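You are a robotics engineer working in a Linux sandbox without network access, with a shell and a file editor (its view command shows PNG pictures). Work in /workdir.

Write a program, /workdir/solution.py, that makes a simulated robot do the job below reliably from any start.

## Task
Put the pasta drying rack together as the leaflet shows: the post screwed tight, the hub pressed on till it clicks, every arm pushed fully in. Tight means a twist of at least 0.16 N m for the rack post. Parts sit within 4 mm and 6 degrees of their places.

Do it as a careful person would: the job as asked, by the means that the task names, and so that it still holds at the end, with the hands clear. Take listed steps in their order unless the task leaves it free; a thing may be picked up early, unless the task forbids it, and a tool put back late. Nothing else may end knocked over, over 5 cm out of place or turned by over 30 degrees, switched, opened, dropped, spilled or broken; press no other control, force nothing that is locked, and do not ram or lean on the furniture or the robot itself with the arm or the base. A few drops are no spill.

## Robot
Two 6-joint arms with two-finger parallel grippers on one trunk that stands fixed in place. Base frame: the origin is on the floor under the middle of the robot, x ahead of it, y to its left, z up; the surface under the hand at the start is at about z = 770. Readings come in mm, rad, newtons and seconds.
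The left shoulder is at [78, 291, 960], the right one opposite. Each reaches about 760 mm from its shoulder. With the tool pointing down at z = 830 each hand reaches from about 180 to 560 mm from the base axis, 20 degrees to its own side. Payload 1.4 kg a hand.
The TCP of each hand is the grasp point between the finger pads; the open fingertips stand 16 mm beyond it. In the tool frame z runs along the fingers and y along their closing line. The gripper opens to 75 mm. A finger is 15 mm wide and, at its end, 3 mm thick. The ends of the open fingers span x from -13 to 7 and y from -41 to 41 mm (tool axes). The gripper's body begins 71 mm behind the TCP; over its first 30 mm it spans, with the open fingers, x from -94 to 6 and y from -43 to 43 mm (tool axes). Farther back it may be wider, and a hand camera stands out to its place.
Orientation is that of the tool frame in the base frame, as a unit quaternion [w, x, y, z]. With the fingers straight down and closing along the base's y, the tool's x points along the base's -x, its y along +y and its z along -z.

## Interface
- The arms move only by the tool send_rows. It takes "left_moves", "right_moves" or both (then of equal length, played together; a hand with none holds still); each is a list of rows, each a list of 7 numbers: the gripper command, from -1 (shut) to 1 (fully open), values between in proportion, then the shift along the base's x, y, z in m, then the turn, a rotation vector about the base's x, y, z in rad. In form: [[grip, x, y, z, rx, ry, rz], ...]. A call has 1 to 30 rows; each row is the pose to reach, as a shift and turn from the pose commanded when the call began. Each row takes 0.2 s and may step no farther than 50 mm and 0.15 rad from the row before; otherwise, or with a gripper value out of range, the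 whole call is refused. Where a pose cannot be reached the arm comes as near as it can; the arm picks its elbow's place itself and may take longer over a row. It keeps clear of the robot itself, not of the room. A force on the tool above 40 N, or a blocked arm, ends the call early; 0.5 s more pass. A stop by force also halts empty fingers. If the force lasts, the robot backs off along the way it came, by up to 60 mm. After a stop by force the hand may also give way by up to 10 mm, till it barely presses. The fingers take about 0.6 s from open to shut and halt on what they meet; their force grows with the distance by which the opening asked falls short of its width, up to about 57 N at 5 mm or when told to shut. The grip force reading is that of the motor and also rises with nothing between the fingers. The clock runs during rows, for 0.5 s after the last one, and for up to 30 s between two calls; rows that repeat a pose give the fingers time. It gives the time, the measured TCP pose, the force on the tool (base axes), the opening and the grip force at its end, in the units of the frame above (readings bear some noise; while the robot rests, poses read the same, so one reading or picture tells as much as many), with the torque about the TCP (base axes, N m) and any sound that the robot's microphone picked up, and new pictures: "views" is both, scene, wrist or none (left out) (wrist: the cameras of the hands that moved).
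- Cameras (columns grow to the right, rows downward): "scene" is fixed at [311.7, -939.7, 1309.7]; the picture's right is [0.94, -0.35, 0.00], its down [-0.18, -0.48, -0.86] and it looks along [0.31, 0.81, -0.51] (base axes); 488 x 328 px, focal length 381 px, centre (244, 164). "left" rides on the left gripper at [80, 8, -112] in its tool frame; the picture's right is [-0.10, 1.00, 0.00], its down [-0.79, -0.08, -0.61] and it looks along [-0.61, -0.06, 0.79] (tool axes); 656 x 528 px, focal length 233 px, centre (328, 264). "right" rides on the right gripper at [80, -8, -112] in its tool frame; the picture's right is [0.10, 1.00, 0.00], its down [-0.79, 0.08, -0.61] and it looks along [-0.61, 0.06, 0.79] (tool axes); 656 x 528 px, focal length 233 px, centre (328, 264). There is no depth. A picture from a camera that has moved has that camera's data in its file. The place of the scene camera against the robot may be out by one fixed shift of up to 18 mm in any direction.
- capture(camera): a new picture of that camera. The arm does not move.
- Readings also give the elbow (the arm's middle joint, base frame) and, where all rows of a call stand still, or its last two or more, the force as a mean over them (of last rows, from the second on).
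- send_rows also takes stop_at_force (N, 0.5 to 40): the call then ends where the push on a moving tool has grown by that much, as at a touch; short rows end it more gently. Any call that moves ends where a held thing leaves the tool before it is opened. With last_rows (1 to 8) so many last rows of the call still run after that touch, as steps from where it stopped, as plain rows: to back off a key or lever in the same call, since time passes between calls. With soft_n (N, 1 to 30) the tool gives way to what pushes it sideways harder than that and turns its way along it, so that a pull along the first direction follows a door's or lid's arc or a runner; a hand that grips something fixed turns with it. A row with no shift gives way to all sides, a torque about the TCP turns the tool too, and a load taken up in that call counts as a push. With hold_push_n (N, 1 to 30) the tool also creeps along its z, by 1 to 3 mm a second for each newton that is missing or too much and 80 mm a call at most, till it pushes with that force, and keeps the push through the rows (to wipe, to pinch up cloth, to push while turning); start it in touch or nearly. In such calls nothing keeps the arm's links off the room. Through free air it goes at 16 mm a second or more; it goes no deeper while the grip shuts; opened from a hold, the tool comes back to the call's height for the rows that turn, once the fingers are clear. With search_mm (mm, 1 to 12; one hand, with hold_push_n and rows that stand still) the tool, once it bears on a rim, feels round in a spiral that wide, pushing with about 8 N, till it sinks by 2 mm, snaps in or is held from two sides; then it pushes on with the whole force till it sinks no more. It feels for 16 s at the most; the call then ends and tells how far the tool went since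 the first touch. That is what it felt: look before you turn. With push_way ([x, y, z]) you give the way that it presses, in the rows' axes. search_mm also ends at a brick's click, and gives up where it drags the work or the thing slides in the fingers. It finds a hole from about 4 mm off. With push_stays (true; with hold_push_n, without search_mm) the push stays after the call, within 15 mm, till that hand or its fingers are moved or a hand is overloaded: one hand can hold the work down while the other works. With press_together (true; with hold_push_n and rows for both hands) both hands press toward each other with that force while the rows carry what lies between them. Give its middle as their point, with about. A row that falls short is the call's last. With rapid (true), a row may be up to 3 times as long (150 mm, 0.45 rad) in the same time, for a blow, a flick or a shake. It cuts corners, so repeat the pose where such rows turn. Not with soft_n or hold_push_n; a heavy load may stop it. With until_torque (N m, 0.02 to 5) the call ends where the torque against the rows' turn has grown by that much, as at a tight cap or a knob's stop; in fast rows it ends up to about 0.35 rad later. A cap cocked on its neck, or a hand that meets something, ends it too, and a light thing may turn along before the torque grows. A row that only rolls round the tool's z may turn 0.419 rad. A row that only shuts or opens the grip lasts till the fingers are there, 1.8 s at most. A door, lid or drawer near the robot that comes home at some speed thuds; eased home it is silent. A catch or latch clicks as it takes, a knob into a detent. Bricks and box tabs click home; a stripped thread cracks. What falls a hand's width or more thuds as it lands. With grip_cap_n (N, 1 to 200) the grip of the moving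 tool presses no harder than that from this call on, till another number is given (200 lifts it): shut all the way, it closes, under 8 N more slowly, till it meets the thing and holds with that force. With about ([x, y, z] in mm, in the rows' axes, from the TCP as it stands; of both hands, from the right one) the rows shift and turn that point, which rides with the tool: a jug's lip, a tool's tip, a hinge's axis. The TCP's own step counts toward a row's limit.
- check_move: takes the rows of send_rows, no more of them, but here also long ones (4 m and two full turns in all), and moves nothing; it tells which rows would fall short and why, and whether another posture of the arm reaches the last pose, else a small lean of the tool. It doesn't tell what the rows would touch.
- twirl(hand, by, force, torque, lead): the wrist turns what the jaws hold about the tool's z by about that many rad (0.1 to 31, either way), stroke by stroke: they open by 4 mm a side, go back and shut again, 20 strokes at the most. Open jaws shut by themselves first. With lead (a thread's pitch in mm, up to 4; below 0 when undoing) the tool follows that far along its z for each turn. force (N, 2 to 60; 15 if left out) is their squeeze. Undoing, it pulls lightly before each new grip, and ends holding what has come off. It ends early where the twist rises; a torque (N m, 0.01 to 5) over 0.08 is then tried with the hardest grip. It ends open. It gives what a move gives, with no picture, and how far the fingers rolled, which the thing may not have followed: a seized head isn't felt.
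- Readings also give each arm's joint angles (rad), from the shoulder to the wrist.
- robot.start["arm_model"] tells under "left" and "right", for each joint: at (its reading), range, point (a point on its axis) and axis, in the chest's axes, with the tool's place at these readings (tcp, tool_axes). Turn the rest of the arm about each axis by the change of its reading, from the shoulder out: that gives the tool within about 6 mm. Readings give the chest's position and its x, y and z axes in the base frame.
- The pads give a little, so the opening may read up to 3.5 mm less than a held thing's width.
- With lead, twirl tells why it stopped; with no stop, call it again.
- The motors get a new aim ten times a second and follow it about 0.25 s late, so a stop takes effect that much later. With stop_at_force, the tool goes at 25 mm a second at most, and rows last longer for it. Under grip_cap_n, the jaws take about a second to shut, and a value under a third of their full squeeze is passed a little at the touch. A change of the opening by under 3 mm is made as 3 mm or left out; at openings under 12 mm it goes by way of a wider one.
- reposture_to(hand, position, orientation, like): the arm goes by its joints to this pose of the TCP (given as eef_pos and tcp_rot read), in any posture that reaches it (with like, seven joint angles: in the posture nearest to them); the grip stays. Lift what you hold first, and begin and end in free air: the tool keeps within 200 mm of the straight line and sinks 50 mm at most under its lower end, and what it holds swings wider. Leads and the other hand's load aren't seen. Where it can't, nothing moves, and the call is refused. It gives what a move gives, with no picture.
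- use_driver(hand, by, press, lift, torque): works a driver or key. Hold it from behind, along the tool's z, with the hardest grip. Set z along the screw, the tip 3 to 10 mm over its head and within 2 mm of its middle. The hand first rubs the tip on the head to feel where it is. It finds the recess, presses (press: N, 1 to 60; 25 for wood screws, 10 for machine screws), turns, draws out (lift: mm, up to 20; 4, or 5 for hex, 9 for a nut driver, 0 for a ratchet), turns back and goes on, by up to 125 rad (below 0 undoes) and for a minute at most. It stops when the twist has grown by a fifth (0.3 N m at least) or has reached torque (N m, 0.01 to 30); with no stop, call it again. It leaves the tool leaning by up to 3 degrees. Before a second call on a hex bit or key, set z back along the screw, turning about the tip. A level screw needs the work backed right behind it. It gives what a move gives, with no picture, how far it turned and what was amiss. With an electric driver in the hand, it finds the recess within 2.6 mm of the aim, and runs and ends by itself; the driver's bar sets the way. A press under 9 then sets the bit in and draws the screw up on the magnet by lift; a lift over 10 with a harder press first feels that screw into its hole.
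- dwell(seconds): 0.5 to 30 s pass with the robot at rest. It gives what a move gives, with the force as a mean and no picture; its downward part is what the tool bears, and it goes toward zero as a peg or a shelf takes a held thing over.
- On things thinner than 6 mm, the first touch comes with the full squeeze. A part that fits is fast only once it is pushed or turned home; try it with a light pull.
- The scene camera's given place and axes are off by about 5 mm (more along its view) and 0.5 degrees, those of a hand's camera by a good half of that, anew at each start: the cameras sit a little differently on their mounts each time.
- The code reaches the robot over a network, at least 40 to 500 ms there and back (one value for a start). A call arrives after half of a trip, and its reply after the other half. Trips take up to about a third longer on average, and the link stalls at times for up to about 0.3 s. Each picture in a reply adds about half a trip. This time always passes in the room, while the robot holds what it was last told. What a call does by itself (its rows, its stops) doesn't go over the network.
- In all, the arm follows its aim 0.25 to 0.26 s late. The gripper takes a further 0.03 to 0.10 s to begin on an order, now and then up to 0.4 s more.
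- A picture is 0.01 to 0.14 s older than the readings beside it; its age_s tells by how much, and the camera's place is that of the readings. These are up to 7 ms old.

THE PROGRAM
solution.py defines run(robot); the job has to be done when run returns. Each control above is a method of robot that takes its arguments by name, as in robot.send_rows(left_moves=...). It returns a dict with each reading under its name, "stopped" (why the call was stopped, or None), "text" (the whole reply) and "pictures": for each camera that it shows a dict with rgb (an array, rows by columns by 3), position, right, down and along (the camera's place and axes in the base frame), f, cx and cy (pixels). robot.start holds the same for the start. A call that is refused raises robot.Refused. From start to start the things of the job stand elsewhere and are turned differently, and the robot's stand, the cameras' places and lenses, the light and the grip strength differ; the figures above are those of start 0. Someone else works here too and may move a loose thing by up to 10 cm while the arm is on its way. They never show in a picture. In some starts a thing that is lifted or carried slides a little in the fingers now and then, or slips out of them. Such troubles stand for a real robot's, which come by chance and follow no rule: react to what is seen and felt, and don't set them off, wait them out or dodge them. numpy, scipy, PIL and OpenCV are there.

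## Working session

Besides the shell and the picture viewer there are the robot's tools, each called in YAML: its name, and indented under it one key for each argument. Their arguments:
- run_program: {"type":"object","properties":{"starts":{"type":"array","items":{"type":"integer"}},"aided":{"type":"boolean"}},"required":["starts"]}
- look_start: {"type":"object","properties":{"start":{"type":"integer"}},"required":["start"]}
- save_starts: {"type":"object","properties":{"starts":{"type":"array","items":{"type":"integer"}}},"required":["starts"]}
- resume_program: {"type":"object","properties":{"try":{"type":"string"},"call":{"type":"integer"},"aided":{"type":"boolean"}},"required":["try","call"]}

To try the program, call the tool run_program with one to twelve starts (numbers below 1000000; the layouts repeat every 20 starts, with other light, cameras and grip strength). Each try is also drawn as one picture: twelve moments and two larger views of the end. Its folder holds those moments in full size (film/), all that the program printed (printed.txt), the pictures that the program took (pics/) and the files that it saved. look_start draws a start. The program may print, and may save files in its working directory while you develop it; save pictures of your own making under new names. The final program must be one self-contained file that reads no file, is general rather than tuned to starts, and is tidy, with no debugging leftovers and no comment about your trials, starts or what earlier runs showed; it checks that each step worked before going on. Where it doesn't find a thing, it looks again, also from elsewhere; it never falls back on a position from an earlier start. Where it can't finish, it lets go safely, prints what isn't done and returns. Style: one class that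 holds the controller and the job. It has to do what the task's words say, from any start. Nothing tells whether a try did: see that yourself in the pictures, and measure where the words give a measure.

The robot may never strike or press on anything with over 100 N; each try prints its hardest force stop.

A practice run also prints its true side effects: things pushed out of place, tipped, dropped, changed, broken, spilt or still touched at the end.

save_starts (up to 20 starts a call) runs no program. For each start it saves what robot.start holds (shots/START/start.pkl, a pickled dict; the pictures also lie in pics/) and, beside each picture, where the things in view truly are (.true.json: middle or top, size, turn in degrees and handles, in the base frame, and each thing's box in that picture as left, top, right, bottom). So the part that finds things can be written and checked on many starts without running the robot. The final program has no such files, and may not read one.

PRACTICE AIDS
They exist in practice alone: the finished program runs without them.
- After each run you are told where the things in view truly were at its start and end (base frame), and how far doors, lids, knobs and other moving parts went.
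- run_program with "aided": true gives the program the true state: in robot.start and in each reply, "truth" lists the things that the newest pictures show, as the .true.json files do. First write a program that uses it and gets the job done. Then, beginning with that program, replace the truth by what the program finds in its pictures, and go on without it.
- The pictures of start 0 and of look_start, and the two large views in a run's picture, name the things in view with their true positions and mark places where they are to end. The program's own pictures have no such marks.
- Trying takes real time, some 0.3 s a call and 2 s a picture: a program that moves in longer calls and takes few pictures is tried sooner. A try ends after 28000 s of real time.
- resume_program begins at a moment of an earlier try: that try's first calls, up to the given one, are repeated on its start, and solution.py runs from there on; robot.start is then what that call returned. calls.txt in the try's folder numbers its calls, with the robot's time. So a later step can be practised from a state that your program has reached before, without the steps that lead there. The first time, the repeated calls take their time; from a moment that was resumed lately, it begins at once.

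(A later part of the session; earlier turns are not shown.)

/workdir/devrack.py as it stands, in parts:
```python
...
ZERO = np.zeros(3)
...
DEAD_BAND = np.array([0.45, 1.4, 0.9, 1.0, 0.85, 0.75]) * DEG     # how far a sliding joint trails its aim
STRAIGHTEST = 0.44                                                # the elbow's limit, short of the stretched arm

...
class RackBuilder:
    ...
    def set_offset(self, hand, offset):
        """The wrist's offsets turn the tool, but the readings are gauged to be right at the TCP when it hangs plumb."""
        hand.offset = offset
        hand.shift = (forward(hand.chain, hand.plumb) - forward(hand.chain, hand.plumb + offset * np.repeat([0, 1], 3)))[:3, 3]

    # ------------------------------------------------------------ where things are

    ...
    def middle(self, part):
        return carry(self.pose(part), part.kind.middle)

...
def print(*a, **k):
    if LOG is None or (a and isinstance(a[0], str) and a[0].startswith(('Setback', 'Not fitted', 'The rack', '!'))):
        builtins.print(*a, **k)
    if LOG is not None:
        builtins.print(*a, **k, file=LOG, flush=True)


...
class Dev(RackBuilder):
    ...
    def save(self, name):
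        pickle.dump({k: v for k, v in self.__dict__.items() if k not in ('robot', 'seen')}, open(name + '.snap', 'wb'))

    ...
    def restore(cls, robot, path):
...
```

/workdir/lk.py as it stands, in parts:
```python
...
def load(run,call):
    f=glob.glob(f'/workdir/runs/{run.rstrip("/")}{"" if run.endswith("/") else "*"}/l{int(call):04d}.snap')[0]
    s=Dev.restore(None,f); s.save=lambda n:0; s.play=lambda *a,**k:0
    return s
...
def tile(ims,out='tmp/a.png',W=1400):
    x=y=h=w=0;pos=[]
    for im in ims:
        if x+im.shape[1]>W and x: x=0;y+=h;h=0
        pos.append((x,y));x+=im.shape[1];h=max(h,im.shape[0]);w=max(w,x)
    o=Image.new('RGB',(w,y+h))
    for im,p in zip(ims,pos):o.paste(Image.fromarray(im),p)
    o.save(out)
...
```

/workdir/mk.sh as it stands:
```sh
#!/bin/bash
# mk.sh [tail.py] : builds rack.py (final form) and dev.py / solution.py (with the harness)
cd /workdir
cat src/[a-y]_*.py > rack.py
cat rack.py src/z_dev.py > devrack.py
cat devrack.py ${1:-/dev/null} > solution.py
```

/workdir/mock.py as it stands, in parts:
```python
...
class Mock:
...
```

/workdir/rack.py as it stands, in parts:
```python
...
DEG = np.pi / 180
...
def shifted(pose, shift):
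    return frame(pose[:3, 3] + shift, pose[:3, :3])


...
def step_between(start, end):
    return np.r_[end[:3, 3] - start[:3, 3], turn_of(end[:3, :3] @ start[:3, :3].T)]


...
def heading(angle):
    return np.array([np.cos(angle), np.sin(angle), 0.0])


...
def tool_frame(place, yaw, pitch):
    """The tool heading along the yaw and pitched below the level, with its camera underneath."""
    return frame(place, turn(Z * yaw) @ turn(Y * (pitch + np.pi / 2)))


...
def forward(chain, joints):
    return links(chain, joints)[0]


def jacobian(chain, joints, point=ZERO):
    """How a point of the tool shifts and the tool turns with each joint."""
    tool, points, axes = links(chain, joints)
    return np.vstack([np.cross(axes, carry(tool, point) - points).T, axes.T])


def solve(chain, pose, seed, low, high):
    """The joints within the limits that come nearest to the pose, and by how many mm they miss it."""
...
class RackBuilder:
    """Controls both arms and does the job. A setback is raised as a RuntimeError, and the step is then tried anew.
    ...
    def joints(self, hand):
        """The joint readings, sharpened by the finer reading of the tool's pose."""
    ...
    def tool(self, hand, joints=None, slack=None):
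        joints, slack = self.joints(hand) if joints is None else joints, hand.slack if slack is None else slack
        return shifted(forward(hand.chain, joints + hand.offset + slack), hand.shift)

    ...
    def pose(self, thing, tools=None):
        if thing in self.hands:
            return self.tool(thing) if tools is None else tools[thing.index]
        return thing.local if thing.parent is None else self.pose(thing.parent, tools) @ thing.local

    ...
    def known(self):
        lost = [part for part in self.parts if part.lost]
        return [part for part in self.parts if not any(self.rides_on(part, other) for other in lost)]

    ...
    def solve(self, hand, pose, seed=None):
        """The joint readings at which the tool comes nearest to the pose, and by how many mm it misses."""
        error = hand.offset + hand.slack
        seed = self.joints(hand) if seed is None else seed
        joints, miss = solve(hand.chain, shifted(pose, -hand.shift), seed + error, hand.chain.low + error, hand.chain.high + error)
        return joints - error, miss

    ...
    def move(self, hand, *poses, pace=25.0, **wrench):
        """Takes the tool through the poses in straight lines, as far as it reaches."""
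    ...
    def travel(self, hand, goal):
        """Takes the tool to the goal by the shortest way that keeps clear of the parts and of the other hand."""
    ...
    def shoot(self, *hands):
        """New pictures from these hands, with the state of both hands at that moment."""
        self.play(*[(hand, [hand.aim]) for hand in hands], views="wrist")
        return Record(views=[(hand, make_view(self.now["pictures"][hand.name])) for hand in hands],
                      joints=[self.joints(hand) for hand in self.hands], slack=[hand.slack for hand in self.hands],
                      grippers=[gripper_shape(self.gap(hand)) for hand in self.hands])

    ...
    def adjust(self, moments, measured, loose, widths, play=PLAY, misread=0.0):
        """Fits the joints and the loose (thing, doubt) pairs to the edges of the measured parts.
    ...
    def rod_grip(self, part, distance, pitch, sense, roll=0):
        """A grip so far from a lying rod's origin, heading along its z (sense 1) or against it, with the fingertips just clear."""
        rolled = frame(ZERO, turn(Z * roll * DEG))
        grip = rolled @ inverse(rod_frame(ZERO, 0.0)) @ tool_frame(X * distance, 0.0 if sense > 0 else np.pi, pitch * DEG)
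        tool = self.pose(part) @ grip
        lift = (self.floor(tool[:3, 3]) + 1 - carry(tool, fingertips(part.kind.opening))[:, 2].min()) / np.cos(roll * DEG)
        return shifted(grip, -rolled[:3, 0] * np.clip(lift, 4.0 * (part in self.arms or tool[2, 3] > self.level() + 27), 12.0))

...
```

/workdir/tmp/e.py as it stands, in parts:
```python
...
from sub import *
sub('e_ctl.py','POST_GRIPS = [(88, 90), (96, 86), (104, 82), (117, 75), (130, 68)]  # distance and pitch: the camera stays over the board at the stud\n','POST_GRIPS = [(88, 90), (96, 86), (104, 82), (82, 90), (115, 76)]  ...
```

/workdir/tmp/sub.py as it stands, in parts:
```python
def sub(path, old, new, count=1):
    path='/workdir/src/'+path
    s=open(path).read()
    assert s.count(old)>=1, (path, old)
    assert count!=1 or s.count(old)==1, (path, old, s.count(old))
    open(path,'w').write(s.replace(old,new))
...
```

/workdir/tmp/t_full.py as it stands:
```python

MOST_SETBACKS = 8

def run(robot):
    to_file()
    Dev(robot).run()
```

View /workdir/runs/037_start49/film.png

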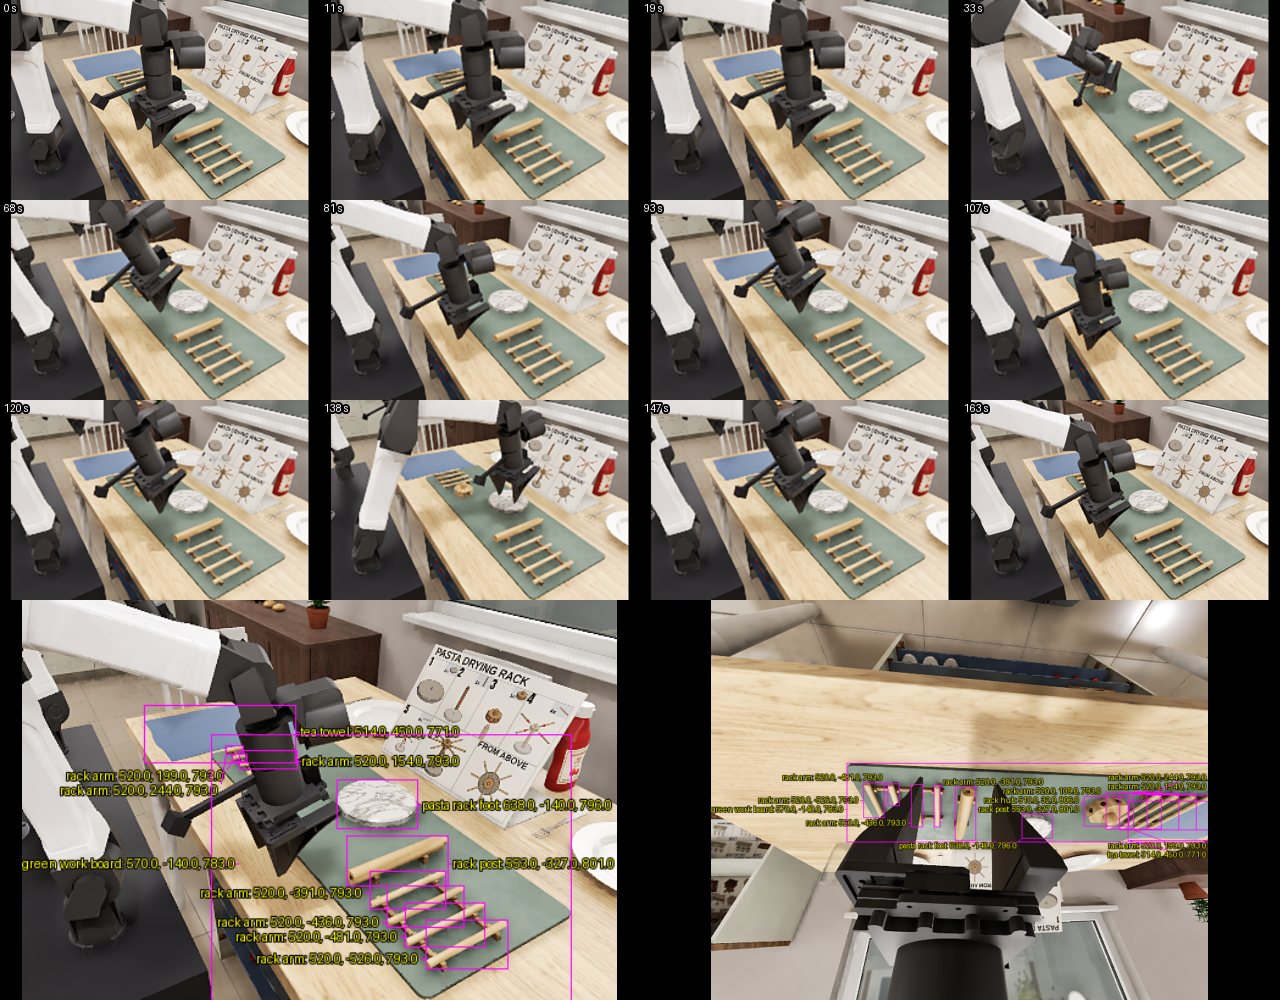

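```bash
cd /workdir && ls runs/037_start49/pics | head -30; cat > tmp/q.py <<'E'
import sys,glob
sys.path.insert(0,'/workdir')
from lk import *
ims=[]
for c in (19,46):
    s=load('037_start49',c); h=s.hands[1]
    p=s.now['pictures']['right']; print(p['position'],p['along'],p['f'],p['cx'],p['cy'], s.now['right_eef_pos'], s.now['right_joint angles'], h.aim)
    ims.append(p['rgb'].astype(np.uint8))
tile(ims)
E
python3 tmp/q.py
```

```text
000_left.json
000_left.png
000_right.json
000_right.png
000_scene.json
000_scene.png
005_left.json
005_left.png
007_left.json
007_left.png
010_left.json
010_left.png
014_right.json
014_right.png
017_right.json
017_right.png
019_right.json
019_right.png
025_right.json
025_right.png
032_right.json
032_right.png
037_right.json
037_right.png
044_right.json
044_right.png
049_right.json
049_right.png
056_right.json
056_right.png
[458 -329.9 945.2] [0.61 0.05 -0.79] 233.2 328.0 264.0 [538.2, -323.8, 834.3] [-0.051, 1.271, 0.0, 0.394, 1.473, 1.564, -0.021] [-0.05 1.23 0.44 1.43 1.56 -0.02]
[459.1 -333.4 948.6] [0.63 0.06 -0.77] 233.2 328.0 264.0 [541.9, -326.1, 839.7] [-0.054, 1.241, 0.0, 0.428, 1.443, 1.56, -0.037] [-0.06 1.22 0.44 1.44 1.56 -0.03]
```

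View /workdir/tmp/a.png

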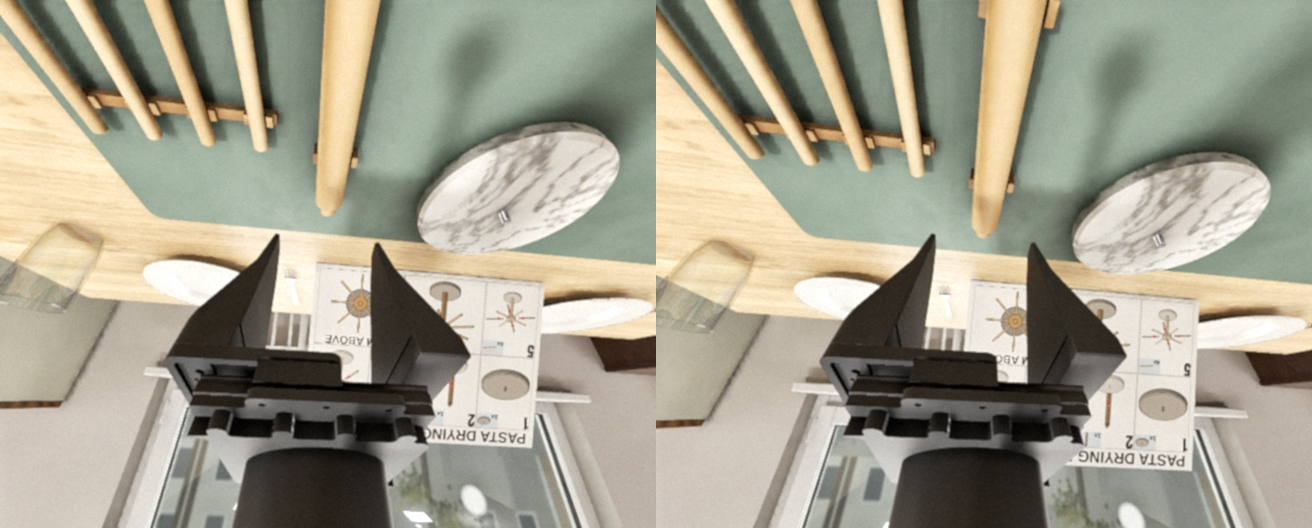

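```bash
cd /workdir && cat > tmp/q.py <<'E'
import numpy as np, cv2
P=np.array([[660,-327,801],[597.5,-391,793],[597.5,-436,793],[597.5,-481,793],[597.5,-526,793],[638,-140,813],[728,-558,780]],float)
K=np.array([[233.2,0,328],[0,233.2,264],[0,0,1]])
for px in ([[328,210],[261,149],[209,143],[155,136],[100,130],[502,220],[157,217]],[[983-656,233],[918-656,175],[865-656,169],[811-656,163],[757-656,157],[1158-656,244],[808-656,233]]):
    ok,r,t=cv2.solvePnP(P,np.array(px,float),K,None,flags=cv2.SOLVEPNP_SQPNP)
    r,t=cv2.solvePnPRefineLM(P,np.array(px,float),K,None,r,t)
    R=cv2.Rodrigues(r)[0]; print((-R.T@t).ravel().round(),R[2].round(2),np.degrees(np.arcsin(-R[2,2])).round(1), np.abs(cv2.projectPoints(P,r,t,K,None)[0][:,0]-px).max().round(1))
E
python3 tmp/q.py
```

```text
[ 459. -336.  979.] [ 0.88  0.06 -0.48] 28.4 2.7
[ 451. -340.  961.] [ 0.87  0.07 -0.49] 29.5 1.4
```

```bash
cd /workdir && cut -c1-200 runs/037_start45/log.txt | sed -n 2,32p; cat > tmp/t_exp.py <<'E'

def run(robot):
    s = Dev.restore(robot, '/workdir/runs/037_start49/c0016_stand_post.snap')
    s.save = lambda n: 0
    h = s.hands[1]
    goal = shifted(s.pose(s.post) @ s.rod_grip(s.post, 98, 82, 1), Z * 42)
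    for k, back in enumerate((60, 30, 20, 12, 8, 4, 2, 0, 0, 4, 12, 30)):
        g = shifted(goal, -X * back)
        if k == 0:
            s.travel(h, g)
        else:
            s.move(h, g)
        m = s.shoot(h)
        r = s.adjust([m], s.known(), [], (30, 20, 14, 9, 6, 4, 2.5, 2), 3 * DEG)
        r.accept()
        t = s.tool(h, m.joints[1], m.slack[1])
        print(back, 'q', s.joints(h) / DEG, 'aim', h.aim / DEG, 'slack', m.slack[1] / DEG, 'share', round(r.matched.sum() / r.shown.sum(), 2), 'err', step_between(s.tool(h), t) / [1, 1, 1, DEG, DEG, DEG])
E
./mk.sh tmp/t_exp.py
```

```text
level 780.3 offsets [array([-0.08, 0.04, -0.05, 0.47, 0.13, -1.43]), array([0, 0.02, 0.09, -4.17, 0.43, 1.64])]
f:639,-140,790 p:549,-326,802 h:512,33,800 a:522,200,794 a:522,155,794 a:519,-390,795 a:522,244,794 a:522,110,794 a:519,-434,797 a:522,-484,787 a:521,-528,789
== stand_post call 16 t 33.5 rack [639.21 -139.78 780.29]
  [19] look r x1  post:0.45 e2/24 [0.4 -1.5 1.4 -0.1 0.7 0] slack [0.2] 
  [21] land r [0.7 0.2 13.7]
  [22] land r [-2.4 0.2 -6.9]
  [23] land r [-2.4 1.2 -6.3]
  [24] look r x63  post:0.53 e0/13 [-0.1 0.2 4.6 -0.1 -0.2 0] slack [0.2] 
!  [25] t=83.3 send_rows stopped in row 6 (right hand): the force on the to ['stopped in row 6 (right hand): the force on the tool passed its limit at 40 N (the readi
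    ['stand_post:1454', 'carrier:1449', 'fetch:1144', 'grasp:1138', 'land_within:871', 'land:1843', 'land:862', 'play:761'] call 26
Setback: stopped in row 6 (right hand): the force on the tool passed its limit at 40 N (the readings are from after the stop); the commanded pose is now the measured one.
== stand_post call 28 t 90.0 rack [639.21 -139.78 780.29]
  [31] look r x1  post:0.82 e4/19 [-0.6 -0.1 -1.2 0 -0.1 0] slack [0.2] 
  [33] land r [0.5 1.6 -1.6]
  [34] look r x63  post:0.92 e1/1 [0.1 0.3 -0.2 0 -0.1 0] slack [0.1] 
  [35] land r [0.9 -1.4 2.9]
  [38] look r x63  post:0.88 e0/0 [0.3 0.6 0 -0.1 -0.2 0] slack [0.0] 
  [41] look lr x1  post:0.58 e0/8 [-0.2 0 -1 -0.7 4.5 0] AT [-7 -5.8 25.1] tilt [4.9 1.8] foot:0.03 e5/118 [-1.1 -0.6 0 0 0 0] slack [0.3, 0.2] 
  [42] land r [-0.6 0.6 -1.8]
  [43] land r [-0.6 0.9 0.9]
  [44] look lr x1  post:0.59 e0/9 [0 0 -0.1 0 0 0] AT [-0.1 -0.4 6.4] tilt [-0.1 0.1] foot:0.04 e5/110 [0 0 0 0 0 0] slack [0.2, 0.2] 
  [45] land r [0.7 0.7 2.1]
!  [48] t=136.7 send_rows stopped in row 2 (right hand): the arm was blocked ['stopped in row 2 (right hand): the arm was blocked; the commanded pose is now the measur
  [49] push 3:0.3 5:-0.3 7:10.4
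  [51] look lr x1  post:0.55 e0/9 [0.3 0 -0.5 0.1 -1.4 0] AT [2.1 -2.7 -10.4] tilt [-0.3 0.2] foot:0.05 e6/108 [-0.2 -0.3 0 0 0 0] slack [0.2, 0.2] 
== screw_post call 52 t 140.7 rack [637.87 -140.68 780.29]
  [56] look r x1  foot:0.06 e12/102 [2 -0.2 0 0 0 0] slack [0.2] 
  [59] stroke r 75->-40 got -38 twist 0.79 shift [-10 -2] moved [-4 -4] at [636 -145]
  [62] look r x1  foot:0.29 e14/103 [0.5 -0.5 0 0 0 0] slack [0.2] 
  [65] stroke r 75->-40 got -39 twist 0.79 shift [-7 2] moved [-4 3] at [631 -142]
  [68] look r x1  foot:0.09 e18/102 [-1.8 0.2 0 0 0 0] slack [0.3] 
```

resume_program:
  try: "037_start49"
  call: 16

```text
start 49: the program ran to its end; ended at 76 s after 24 calls; force stops 0; side effects: none; picture: runs/038_start49/film.png
truly, at the start (base frame, mm): rack arm middle [520.0, 109.0, 793.0], turned -90.0 degrees; rack arm middle [520.0, -391.0, 793.0], turned -90.0 degrees; rack arm middle [520.0, 154.0, 793.0], turned -90.0 degrees; rack arm middle [520.0, -436.0, 793.0], turned -90.0 degrees; rack arm middle [520.0, 199.0, 793.0], turned -90.0 degrees; rack arm middle [520.0, -481.0, 793.0], turned -90.0 degrees; rack arm middle [520.0, 244.0, 793.0], turned -90.0 degrees; rack arm middle [520.0, -526.0, 793.0], turned -90.0 degrees; rack post middle [553.0, -327.0, 801.0], turned -90.0 degrees; rack hub middle [510.0, 32.0, 806.0], turned -90.0 degrees; tea towel middle [514.0, 450.0, 771.0], its own corners [[719.0, 292.0, 771.0], [721.0, 593.0, 771.0], [318.0, 602.0, 771.0], [316.0, 300.0, 771.0]], 100% lying open
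truly, at the end (base frame, mm): rack arm middle [520.0, 109.0, 793.0], turned -90.0 degrees; rack arm middle [520.0, -391.0, 793.0], turned -90.0 degrees; rack arm middle [520.0, 154.0, 793.0], turned -90.0 degrees; rack arm middle [520.0, -436.0, 793.0], turned -90.0 degrees; rack arm middle [520.0, 199.0, 793.0], turned -90.0 degrees; rack arm middle [520.0, -481.0, 793.0], turned -90.0 degrees; rack arm middle [520.0, 244.0, 793.0], turned -90.0 degrees; rack arm middle [520.0, -526.0, 793.0], turned -90.0 degrees; rack post middle [553.0, -327.0, 801.0], turned -90.0 degrees; rack hub middle [510.0, 32.0, 806.0], turned -90.0 degrees; green work board middle [570.0, -140.0, 783.0], turned -90.0 degrees; pasta rack foot middle [638.0, -140.0, 796.0], turned -90.0 degrees; tea towel middle [514.0, 450.0, 771.0], its own corners [[719.0, 292.0, 771.0], [721.0, 593.0, 771.0], [318.0, 602.0, 771.0], [316.0, 300.0, 771.0]], 100% lying open; fork middle [945.0, -380.0, 773.0], turned -177.0 degrees; pasta rack leaflet middle [915.0, -125.0, 903.0], turned -90.0 degrees
60 q [-3.43 47.22 69.8 62.11 89.43 -1.71] aim [-3.34 47.17 69.06 61.64 89.59 -1.59] slack [0.06 -0.64 0.65 -0.31 0.22 0.33] share 0.84 err [-0.76 0.13 2.06 -0.2 -0.29 -0.29]
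30 q [-3.11 55.36 54.2 68.54 89.49 -1.37] aim [-3.15 55.89 53.09 68.88 89.62 -1.4] slack [-0.04 -1.12 1.68 -0.71 0.14 0.36] share 0.89 err [-2.64 -0.33 1.71 -0.1 -0.14 -0.42]
20 q [-3.11 59.39 46.62 72.35 89.49 -1.37] aim [-3.09 59.58 46.14 72.15 89.63 -1.34] slack [-0.03 -1.98 3.44 -1.59 0.15 0.38] share 0.86 err [-4.62 -0.13 1.3 -0.1 -0.12 -0.42]
12 q [-3.1 62.63 38.52 75.41 89.47 -1.36] aim [-3.04 63.14 39.29 75.42 89.63 -1.29] slack [-0.07 -2.84 5.34 -2.5 0.11 0.38] share 0.85 err [-6.12 -0.33 0.44 -0.05 0.01 -0.46]
8 q [-3.09 65.19 33.81 78.11 89.63 -1.4] aim [-3.02 65.31 35.08 77.47 89.64 -1.27] slack [-0.08 -4.56 8.87 -4.13 0.11 0.42] share 0.82 err [-9.58 -0.2 -0.26 -0.03 0.19 -0.51]
4 q [-3.12 68.51 29.82 80.14 89.62 -1.11] aim [-2.99 67.99 29.81 80.06 89.64 -1.25] slack [-0.18 -3.43 7.68 -1.61 -0.27 0.33] share 0.59 err [-16.42 0.39 -3.28 0.45 2.62 -0.48]
2 q [-3.03 71.06 26.21 81.95 89.62 -1.08] aim [-2.98 69.72 26.39 81.75 89.64 -1.23] slack [-0.28 -4.46 9.61 -2.05 -0.34 0.33] share 0.57 err [-19.11 -0.16 -2.22 0.53 3.08 -0.58]
0 q [-3.09 70.57 24.53 82.82 89.6 -1.1] aim [-2.97 70.32 25.21 82.13 89.64 -1.22] slack [-0.24 -5.81 12.35 -3.29 -0.38 0.37] share 0.51 err [-21.35 0.48 -2.85 0.6 3.22 -0.56]
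0 q [-3.04 69.64 27.32 80.96 89.62 -1.12] aim [-2.97 70.32 25.21 82.13 89.64 -1.22] slack [-0.27 -5.72 12.13 -3.27 -0.37 0.37] share 0.53 err [-22.03 0.22 -2.92 0.58 3.11 -0.59]
4 q [-3.03 66.56 30.84 79.43 89.63 -1.08] aim [-2.99 68 29.81 80.06 89.64 -1.25] slack [-0.26 -4.21 8.7 -2.7 -0.31 0.31] share 0.62 err [-14.7 -0.33 -1.92 0.45 1.78 -0.53]
12 q [-3.05 61.83 40 74.99 89.64 -1.39] aim [-3.04 63.14 39.29 75.42 89.63 -1.29] slack [-0.05 -3.37 6.33 -2.97 0.13 0.42] share 0.85 err [-7.65 -0.03 0.43 -0.06 0 -0.48]
30 q [-3.19 56.54 53.85 68.83 89.61 -1.36] aim [-3.15 55.89 53.09 68.88 89.62 -1.4] slack [0.14 -1.25 1.97 -0.87 0.24 0.37] share 0.89 err [-2.94 0.87 1.63 -0.2 -0.14 -0.26]
```

```bash
cd /workdir && ./mk.sh tmp/t_full.py && cat > tmp/q.py <<'E'
import sys,glob
sys.path.insert(0,'/workdir')
from lk import *
s=load('037_start49',19); h=s.hands[1]
Q=[[-3.43,47.22,69.8,62.11,89.43,-1.71],[-3.11,55.36,54.2,68.54,89.49,-1.37],[-3.11,59.39,46.62,72.35,89.49,-1.37],[-3.1,62.63,38.52,75.41,89.47,-1.36],[-3.09,65.19,33.81,78.11,89.63,-1.4],[-3.12,68.51,29.82,80.14,89.62,-1.11],[-3.09,70.57,24.53,82.82,89.6,-1.1],[-2.91,72.82,22.58,84.41,89.62,-1.23]]
for q in Q:
    q=np.array(q)*DEG
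    for qq in (q,q+h.offset):
        d=np.linalg.solve(jacobian(h.chain,qq),np.r_[h.shift,0,0,0])
        t=forward(h.chain,q+h.offset+d)
        print(round(q[2]/DEG),(d/DEG).round(1),(step_between(s.tool(h,q),t)/[1,1,1,DEG,DEG,DEG]).round(1),end=' || ')
    print()
E
python3 tmp/q.py
```

```text
70 [0 -6.5 10.9 -4.4 0 0] [-2 0.1 -1 0 0 0] || 70 [0 -6.5 10.9 -4.4 0 0] [-1.9 0.1 -1 0 0 0] || 
54 [0 -8.4 14.9 -6.5 0 0] [-3.9 0.2 -1.4 0 0 0] || 54 [0 -8.4 14.9 -6.5 0 0] [-3.8 0.2 -1.5 0 0 0] || 
47 [0 -10 18.2 -8.3 0 0] [-6 0.3 -2 0 0 0] || 47 [0 -9.9 18.2 -8.3 0 0] [-5.9 0.3 -2 0 0 0] || 
39 [0 -12.8 24 -11.2 0 0] [-10.4 0.6 -3.3 0 0 0] || 39 [0 -12.7 23.9 -11.1 0 0] [-10.3 0.6 -3.3 0 0 0] || 
34 [0 -15.5 29.5 -14.1 0 0] [-16 0.9 -4.8 0 0 0] || 34 [0 -15.4 29.4 -14 0 0] [-15.8 0.9 -4.7 0 0 0] || 
30 [0 -19.1 37.2 -18 0 0] [-25.5 1.4 -6.7 0 0 0] || 30 [0 -19 37 -17.9 0 0] [-25.1 1.4 -6.6 0 0 0] || 
25 [0 -27.9 55.1 -27.2 0 0] [-55.6 3 -14.7 0 0 0] || 25 [0 -27.7 54.6 -26.9 0 0] [-54.5 2.9 -14.4 0 0 0] || 
23 [0 -34.1 67.8 -33.7 0 0] [-84 4.2 -19.7 0 0 0] || 23 [0 -33.7 67.1 -33.4 0 0] [-82 4.1 -19.3 0 0 0] || 
```

```bash
cd /workdir && cat mock.py
```

```text
"""kinematic stand-in for the robot, for checking logic offline"""
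import pickle,copy
from devrack import *
class Mock:
    class Refused(Exception): pass
    def __init__(s):
        s.start=pickle.load(open('/workdir/runs/025_start0/survey.pkl','rb'))[0]
        st=s.start; chest=frame(st["chest position"],axes_from(*st["chest axes"]))
        s.ch={n:make_chain(st['arm_model'][n],chest) for n in('left','right')}
        s.q={n:np.array(st[n+'_joint angles'])[JOINTS] for n in s.ch}; s.gap={n:75. for n in s.ch}; s.t=0; s.pics=0; s.calls=0
        s.cmd={n:forward(s.ch[n],s.q[n]) for n in s.ch}; s.width=lambda n:0; s.extra='t: 0'
    def reply(s):
        o=dict(s.start); o['stopped']=None; o['text']=s.extra; s.t+=0.75; o['t']=round(s.t,1); s.calls+=1
        for n in s.ch:
            P=forward(s.ch[n],s.q[n]); o[n+'_joint angles']=np.insert(s.q[n],2,0); o[n+'_eef_pos']=P[:3,3]; o[n+'_tcp_rot']=np.roll(Rotation.from_matrix(P[:3,:3]).as_quat(),1); o[n+'_finger_gap']=s.gap[n]
        return o
    def reposture_to(s,hand,position,orientation,like):
        s.cmd[hand]=pose_from(position,orientation); return s.reply()
    def send_rows(s,left_moves=None,right_moves=None,views=None):
        for n,rows in (('left',left_moves),('right',right_moves)):
            if rows is None: continue
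            assert 1<=len(rows)<=30; last=np.zeros(6)
            for r in rows:
                assert -1<=r[0]<=1
                st=np.array(r[1:])*[1000,1000,1000,1,1,1]
                assert length(st[:3]-last[:3])<=50 and length(turn_of(turn(st[3:])@turn(last[3:]).T))<=0.15,(st,last); last=st
                P=nudged(s.cmd[n],st); s.q[n],miss=solve(s.ch[n],P,s.q[n],s.ch[n].low-.03,s.ch[n].high+.03); assert miss<1,miss
            s.cmd[n]=P; g=(r[0]+1)*37.5
            if g!=s.__dict__.get('g'+n): s.t+=0.6
            s.__dict__['g'+n]=g; s.gap[n]=max(g,s.width(n)); s.pics+=views=='wrist'
        s.t+=0.2*len(left_moves or right_moves); return s.reply()
def nominal(s):
    for a,y in zip(s.arms,(-526,-481,-436,-391,109,154,199,244)): a.local=rod_frame([442.5,y,13.7],0)
    s.post.local=rod_frame([445.2,-327,21.5],0); s.foot.local=frame([638,-140,0]); s.hub.local=frame([510,32,0])
    for p in s.parts: p.lost=False
class Dry(Dev):
    strokes=0
    def save(s,n): pass
    def survey(s):
        for h in s.hands: s.take_command(h)
        nominal(s); s.board.area=((PLAN[...,0]>410)&(PLAN[...,0]<730)&(PLAN[...,1]>-560)&(PLAN[...,1]<280)).astype(np.uint8)
        s.board.cradles=[carry_beads(s.pose(p),p.kind.beads+[0,0,0,12]) for p in s.known() if p.kind.lies]
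    def look(s,hands,loose,*a):
        s.shoot(*hands)
        for p,_ in loose:
            if p.seat and p.parent in s.parts and p is not s.post: p.local=shifted(p.local,p.local[:3,2]*(s.depth(p)-p.seat.depth))
        return []
    def close_on(s,h,w): s.robot.__dict__['w'+h.name]=w; s.robot.width=lambda n:s.robot.__dict__.get('w'+n,0); super().close_on(h,w)
    def twist(s,h): s.strokes+=1; return -1.2 if s.strokes>11 else 0
    def give(s,h,j,*a,**k): return np.zeros(6)
    def push(s,h,f):
        for d in super().push(h,f):
            if d>12 and s.held(h) is s.hub: s.heard='snap'
            yield d
    def travel(s,h,g):
        t=s.robot.t; s.low=1e9; s.room=s.clearance(h); super().travel(h,g); s.room=None
        if s.low<20: print('    travel',h.name,g[:3,3].round(),'least room',round(s.low),'s',round(s.robot.t-t,1))
    room=None
    def follow(s,h,path,**w):
        if s.room: s.low=min(s.room(s.tool(h,q)) for q in path)
        super().follow(h,path,**w)
if __name__=='__main__':
    DEAD_BAND[:]=0; import devrack; devrack.MOST_SETBACKS=2
    r=Mock(); s=Dry(r); t=time.time(); s.run(); print('sim',r.t,'pics',r.pics,'calls',r.calls,'cpu',time.time()-t)
```

```bash
cd /workdir && python3 - <<'E'
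import sys; sys.path.insert(0,'/workdir/tmp')
from sub import *
sub('e_ctl.py','''        """The wrist's offsets turn the tool, but the readings are gauged to be right at the TCP when it hangs plumb."""
''','''        """The wrist's offsets turn the tool, but the readings are gauged to be right at the TCP when it hangs plumb.

        The larger that shift, the farther from the stretched arm the readings cease to be of use.
        """
''')
sub('e_ctl.py','''np.repeat([0, 1], 3)))[:3, 3]
''','''np.repeat([0, 1], 3)))[:3, 3]
        hand.chain.low[2] = max(STRAIGHTEST, STRETCHED + 0.02 * abs(hand.shift[0]))
''')
sub('d_arm.py','''STRAIGHTEST = 0.44                                                # the elbow's limit, short of the stretched arm''',
'''STRETCHED, STRAIGHTEST = 0.245, 0.44                              # the elbow of the stretched arm, and its limit short of that''')
E
./mk.sh tmp/t_full.py; cat > tmp/mo.py <<'E'
import sys; sys.path.insert(0,'/workdir')
from mock import *
import devrack
DEAD_BAND[:]=0; devrack.MOST_SETBACKS=2
class D2(Dry):
    lo={}
    def survey(s):
        super().survey()
        for h,o in zip(s.hands,sys.argv[1:]): s.set_offset(h,np.array([0,0,0,float(o)*DEG,0,0]))
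    def play(s,*tracks,**k):
        import traceback
        st=[f.name for f in traceback.extract_stack()]
        key=st[st.index('logged')+1]+'/'+st[st.index('logged')+2] if 'logged' in st else '-'
        for h,a in tracks: s.lo[key+h.name[0]]=min(s.lo.get(key+h.name[0],9),np.min(np.array(a)[:,2]))
        return super().play(*tracks,**k)
    def span(s,h,hold,shift=ZERO):
        y=super().span(h,hold,shift); s.spans.add((h.name[0],int(hold.height),round((y[-1]-y[0])/DEG))); return y
    spans=set()
    def fetch(s,h,p,g):
        if p not in s.arms: print('fetch',h.name,p.name,s.middle(p).round(),g[:3,3].round(),round(np.arcsin(-(s.pose(p)@g)[2,2])/DEG))
        super().fetch(h,p,g)
r=Mock(); s=D2(r); s.run(); print('sim',r.t); print({k:round(float(v),2) for k,v in s.lo.items() if v<1.1}); print(sorted(s.spans))
E
for o in "0 0" "5.9 -5.9" "-5.9 -4.3" "4 6"; do echo "== $o"; python3 tmp/mo.py $o | grep -v "^  \[\|^== \|^level\|^f:"; done
```

```text
== 0 0
fetch right post [549 -327 800] [0 0 88] 90
fetch right hub [510 32 799] [0 0 47] 56
The rack is put together.
sim 1005.6000000000023
{'stand_post/carrierr': 0.48, 'stand_post/enterr': 0.58, 'screw_post/take_holdr': 0.82, 'screw_post/stroker': 1.09, 'screw_post/set_openingr': 1.09, 'screw_post/swingr': 0.82, 'screw_post/observel': 0.96, 'screw_post/confirml': 0.96, 'bring_rack_near/walkl': 1.02, 'bring_rack_near/walkr': 0.82, 'seat_hub/enterr': 0.87, 'fit_arm/bring_holer': 0.87, 'fit_arm/enterl': 1.07, 'fit_arm/push_arml': 1.07, 'fit_arm/bring_holel': 0.8, 'inspect/let_gol': 1.1}
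[('l', 267, 70), ('r', 100, 130), ('r', 100, 140), ('r', 267, 110)]
== 5.9 -5.9
fetch right post [549 -327 800] [0 0 31] 90
fetch right post [492 -160 795] [-1 0 88] 90
    ['stand_post:1458', 'carrier:1453', 'fetch:21', 'fetch:1148', 'grasp:1139', 'check_way_round:987'] call 21
Setback: the post lies the other way round.
fetch right post [494 -169 794] [-2 0 104] 90
fetch right post [474 -142 793] [-3 0 104] 90
fetch right post [474 -142 793] [-3 0 104] 90
    ['stand_post:1458', 'carrier:1451', 'choose:1268'] call 64
Setback: no hand can take the post as it lies.
Not fitted: post, hub, arm 1, arm 2, arm 3, arm 4, arm 5, arm 6, arm 7, arm 8.
sim 142.95000000000002
{'stand_post/carrierr': 0.82, '-r': 0.99}
[]
== -5.9 -4.3
fetch right post [549 -327 800] [0 0 98] 82
fetch right hub [510 32 799] [0 0 47] 56
    ['fit_arm:1584', 'bring_hole:1558', 'span:17', 'span:1367'] call 325
Setback: the left hand has no room to turn the rack.
    ['fit_arm:1584', 'bring_hole:1558', 'span:17', 'span:1367'] call 326
Setback: the left hand has no room to turn the rack.
Not fitted: arm 1, arm 2, arm 3, arm 4.
sim 688.0999999999997
{'stand_post/carrierr': 0.61, 'stand_post/enterr': 0.7, 'screw_post/take_holdr': 0.9, 'screw_post/swingr': 0.9, 'screw_post/observel': 0.86, 'screw_post/confirml': 0.86, 'bring_rack_near/walkl': 0.92, 'bring_rack_near/walkr': 0.9, 'seat_hub/carrierr': 1.06, 'seat_hub/enterr': 0.75, 'seat_hub/press_hubr': 1.03, 'place_rack/walkr': 1.03, 'fit_arm/bring_holer': 0.86}
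[('r', 100, 120), ('r', 100, 130), ('r', 100, 140), ('r', 267, 100)]
== 4 6
fetch right post [549 -327 800] [0 0 88] 90
fetch right hub [510 32 799] [0 0 47] 56
The rack is put together.
sim 1006.2000000000024
{'stand_post/carrierr': 0.88, 'stand_post/enterr': 0.96, 'stand_post/enterl': 0.75, 'stand_post/confirml': 0.75, 'screw_post/retirel': 0.82, 'screw_post/take_holdr': 1.09, 'screw_post/swingr': 1.09, 'screw_post/observel': 1.09, 'screw_post/confirml': 1.09, 'bring_rack_near/walkr': 1.09, 'seat_hub/carrierr': 1.1, 'seat_hub/enterr': 0.74, 'fit_arm/bring_holer': 1.05, 'fit_arm/bring_holel': 0.87}
[('l', 267, 70), ('r', 100, 130), ('r', 100, 135), ('r', 100, 140), ('r', 267, 105)]
```

```bash
cd /workdir && for f in runs/03[3-7]_*/log.txt; do s=${f#*start}; s=${s%/*}; echo "$((s%20)) $(grep -m1 '^level' $f | sed 's/.*offsets//; s/array//g')"; done | sort -n | awk '!a[$1]++'
```

```text
0  [([-0.14, 0.11, -0.07, -1.46, -1.53, 2.1]), ([0.04, 0.06, 0, -0.88, -1.3, 0.42])]
1  [([-0.12, 0.15, 0.03, 1.95, -0.85, -0.46]), ([0.06, 0.01, 0.04, -1.07, 1.12, 2.72])]
2  [([0, -0.05, -0.06, 0.03, 0.35, 1.83]), ([-0.07, 0.08, 0, 1.34, -1.45, 1.64])]
3  [([-0.18, -0.04, -0.04, -8.11, -0.73, 3.79]), ([-0.09, -0.09, 0, -0.07, -0.78, -0.74])]
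4  [([-0.17, 0.06, -0.12, 0.13, -1.49, 2.07]), ([0.08, 0.02, 0.13, -1.24, 1.16, -0.2])]
5  [([-0.08, 0.04, -0.05, 0.47, 0.13, -1.43]), ([0, 0.02, 0.09, -4.17, 0.43, 1.64])]
6  [([0.09, -0.02, 0.1, 2.56, 1.41, -1.67]), ([-0.1, 0.13, 0.07, 1.7, -0.25, 1.1])]
7  [([-0.08, 0.14, 0.05, 4.39, 0.54, 0.57]), ([-0.27, 0, -0.08, 5.87, -1.4, 0.33])]
8  [([-0.02, 0.09, -0.05, 1.6, 0.04, -2.85]), ([-0.13, 0.08, 0.05, 2.38, -1.89, 4.42])]
9  [([-0.13, -0.05, 0.01, 3.82, -1.76, -0.99]), ([0.05, 0.12, 0.06, -5.62, 0.11, -1.12])]
10  [([-0.09, 0.09, -0.07, 1.45, -0.78, 2.42]), ([-0.06, 0.13, -0.01, 1.8, -1.47, -1.09])]
11  [([-0.05, 0.19, -0.06, 1.2, -0.41, -1.32]), ([0.06, -0.05, 0.07, 3.81, -0.2, 1.11])]
12  [([0.03, 0.08, -0.01, -0.67, 1.44, 0.51]), ([-0.01, 0.05, 0.09, 1.46, 0.35, -1.28])]
13  [([-0.08, 0, -0.05, 0.58, -0.01, -1.99]), ([-0.15, 0.06, 0.06, 0.84, -0.31, -3.63])]
14  [([0, 0.07, 0.01, 1.98, 0.44, -1]), ([-0.16, 0.07, 0.06, 1.77, -0.54, -2.51])]
15  [([0.15, 0.04, -0.03, 2.98, 0.95, 3.05]), ([-0.14, 0.03, 0.07, 4.56, -0.32, -3.29])]
16  [([0.01, 0.05, 0.05, -0.71, 2.64, -0.5]), ([0.04, 0.07, 0.01, -0.28, 1.26, 2.93])]
17  [([-0.08, 0.12, 0.04, -4.85, 1.14, 7.08]), ([-0.04, -0.07, -0.01, -3.11, -0.07, 0.05])]
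18  [([-0.06, 0.02, 0.01, -2.08, 0.48, -1.91]), ([-0.03, 0.06, 0.06, -0.6, 0.07, 3.57])]
19  [([-0.19, 0.15, -0.19, 0.16, -2.76, 2.98]), ([0.15, -0.04, 0.09, -4.36, 1.19, -0.61])]
```

```bash
cd /workdir && cat > tmp/t_exp.py <<'E'

def run(robot):
    s = Dev.restore(robot, SNAP)
    h = s.hands[HAND]
    h.chain.low[2] = 0.44
    s.set_offset = lambda hand, o: (RackBuilder.set_offset(s, hand, o), hand.chain.low.__setitem__(2, 0.44))
    moments = []
    for pitch, z in ((80, 960), (55, 1000)):
        first = True
        for want in (1.7, 1.4, 1.2, 1.05, 0.92, 0.82, 0.74, 0.68):
            yaw = -h.side * 25 * DEG
            poses = [tool_frame(np.r_[h.base[:2] + r * heading(yaw)[:2], z], yaw, pitch * DEG) for r in range(250, 700, 3)]
            g = min(poses, key=lambda p: abs(s.solve(h, p)[0][2] - want))
            s.travel(h, g) if first else s.move(h, g)
            first = False
            moments.append(s.shoot(h))
            print(pitch, s.joints(h) / DEG, s.tool(h)[:3, 3])
    del s.set_offset
    s.moments = moments
    s.save('sweep')
E
(echo "SNAP='/workdir/runs/037_start43/c0016_stand_post.snap'; HAND=0"; cat tmp/t_exp.py) > tmp/t_e1.py; (echo "SNAP='/workdir/runs/037_start47/c0016_stand_post.snap'; HAND=1"; cat tmp/t_exp.py) > tmp/t_e2.py; ./mk.sh tmp/t_e1.py
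```

```text
(no output)
```

resume_program:
  try: "037_start43"
  call: 16

```text
start 43: the program ran to its end; ended at 83 s after 32 calls; force stops 0; side effects: none; picture: runs/039_start43/film.png
truly, at the start (base frame, mm): rack arm middle [520.0, 109.0, 793.0], turned -90.0 degrees; rack arm middle [520.0, -391.0, 793.0], turned -90.0 degrees; rack arm middle [520.0, 154.0, 793.0], turned -90.0 degrees; rack arm middle [520.0, -436.0, 793.0], turned -90.0 degrees; rack arm middle [520.0, 199.0, 793.0], turned -90.0 degrees; rack arm middle [520.0, -481.0, 793.0], turned -90.0 degrees; rack arm middle [520.0, 244.0, 793.0], turned -90.0 degrees; rack arm middle [520.0, -526.0, 793.0], turned -90.0 degrees; rack post middle [553.0, -327.0, 801.0], turned -90.0 degrees; rack hub middle [510.0, 32.0, 806.0], turned -90.0 degrees; tea towel middle [514.0, 450.0, 771.0], its own corners [[719.0, 292.0, 771.0], [722.0, 593.0, 771.0], [319.0, 602.0, 771.0], [316.0, 300.0, 771.0]], 100% lying open
truly, at the end (base frame, mm): rack arm middle [520.0, 109.0, 793.0], turned -90.0 degrees; rack arm middle [520.0, -391.0, 793.0], turned -90.0 degrees; rack arm middle [520.0, 154.0, 793.0], turned -90.0 degrees; rack arm middle [520.0, -436.0, 793.0], turned -90.0 degrees; rack arm middle [520.0, 199.0, 793.0], turned -90.0 degrees; rack arm middle [520.0, -481.0, 793.0], turned -90.0 degrees; rack arm middle [520.0, 244.0, 793.0], turned -90.0 degrees; rack arm middle [520.0, -526.0, 793.0], turned -90.0 degrees; rack post middle [553.0, -327.0, 801.0], turned -90.0 degrees; rack hub middle [510.0, 32.0, 806.0], turned -90.0 degrees; green work board middle [570.0, -140.0, 783.0], turned -90.0 degrees; pasta rack foot middle [638.0, -140.0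, 796.0], turned -90.0 degrees; pasta rack leaflet middle [871.0, -111.0, 903.0], turned -93.0 degrees; tea towel middle [514.0, 450.0, 771.0], its own corners [[719.0, 292.0, 771.0], [722.0, 593.0, 771.0], [319.0, 602.0, 771.0], [316.0, 300.0, 771.0]], 100% lying open
80 [23.58 10.81 98.49 69.86 90.52 -5.5] [314.71 180.61 954.27]
80 [23.82 24 81.01 73.99 90.51 -4.91] [368.59 155.03 954.86]
80 [23.87 32.13 68.36 78.34 90.51 -5.21] [399.15 141.55 957.08]
80 [23.92 37.26 60.55 81.08 90.52 -5.2] [415.68 133.92 955.4]
80 [23.95 42.15 51.32 84.69 90.52 -4.99] [431.8 126.41 959.91]
80 [24.02 44.26 47.84 85.9 90.53 -4.97] [437.64 123.27 959.14]
80 [24.02 47.51 42.4 86.9 90.5 -4.98] [449.83 117.77 957.8]
80 [24.01 49 39.2 85.6 90.43 -4.95] [463.92 111.38 960.45]
55 [23.32 6.8 98.95 48.5 89.47 -5.32] [393.3 145.14 992.86]
55 [23.53 20.92 80.93 52.04 89.77 -5.08] [452.11 118.87 995.05]
55 [23.62 28.79 69.62 55.01 89.78 -5.02] [482.72 104.75 995.64]
55 [23.83 34.53 60.51 58.69 90.09 -4.94] [500.18 96.07 995.93]
55 [23.87 39.04 52.51 61.63 90.02 -4.82] [514.56 88.98 999.61]
55 [23.92 42.39 46.72 63.86 90.11 -4.81] [523.66 84.81 1000.35]
55 [23.92 44.38 43.32 65.4 90.1 -4.81] [527.73 82.94 999.7]
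55 [23.92 45.77 40.92 66.53 90.1 -4.81] [530.3 81.82 999.22]
```

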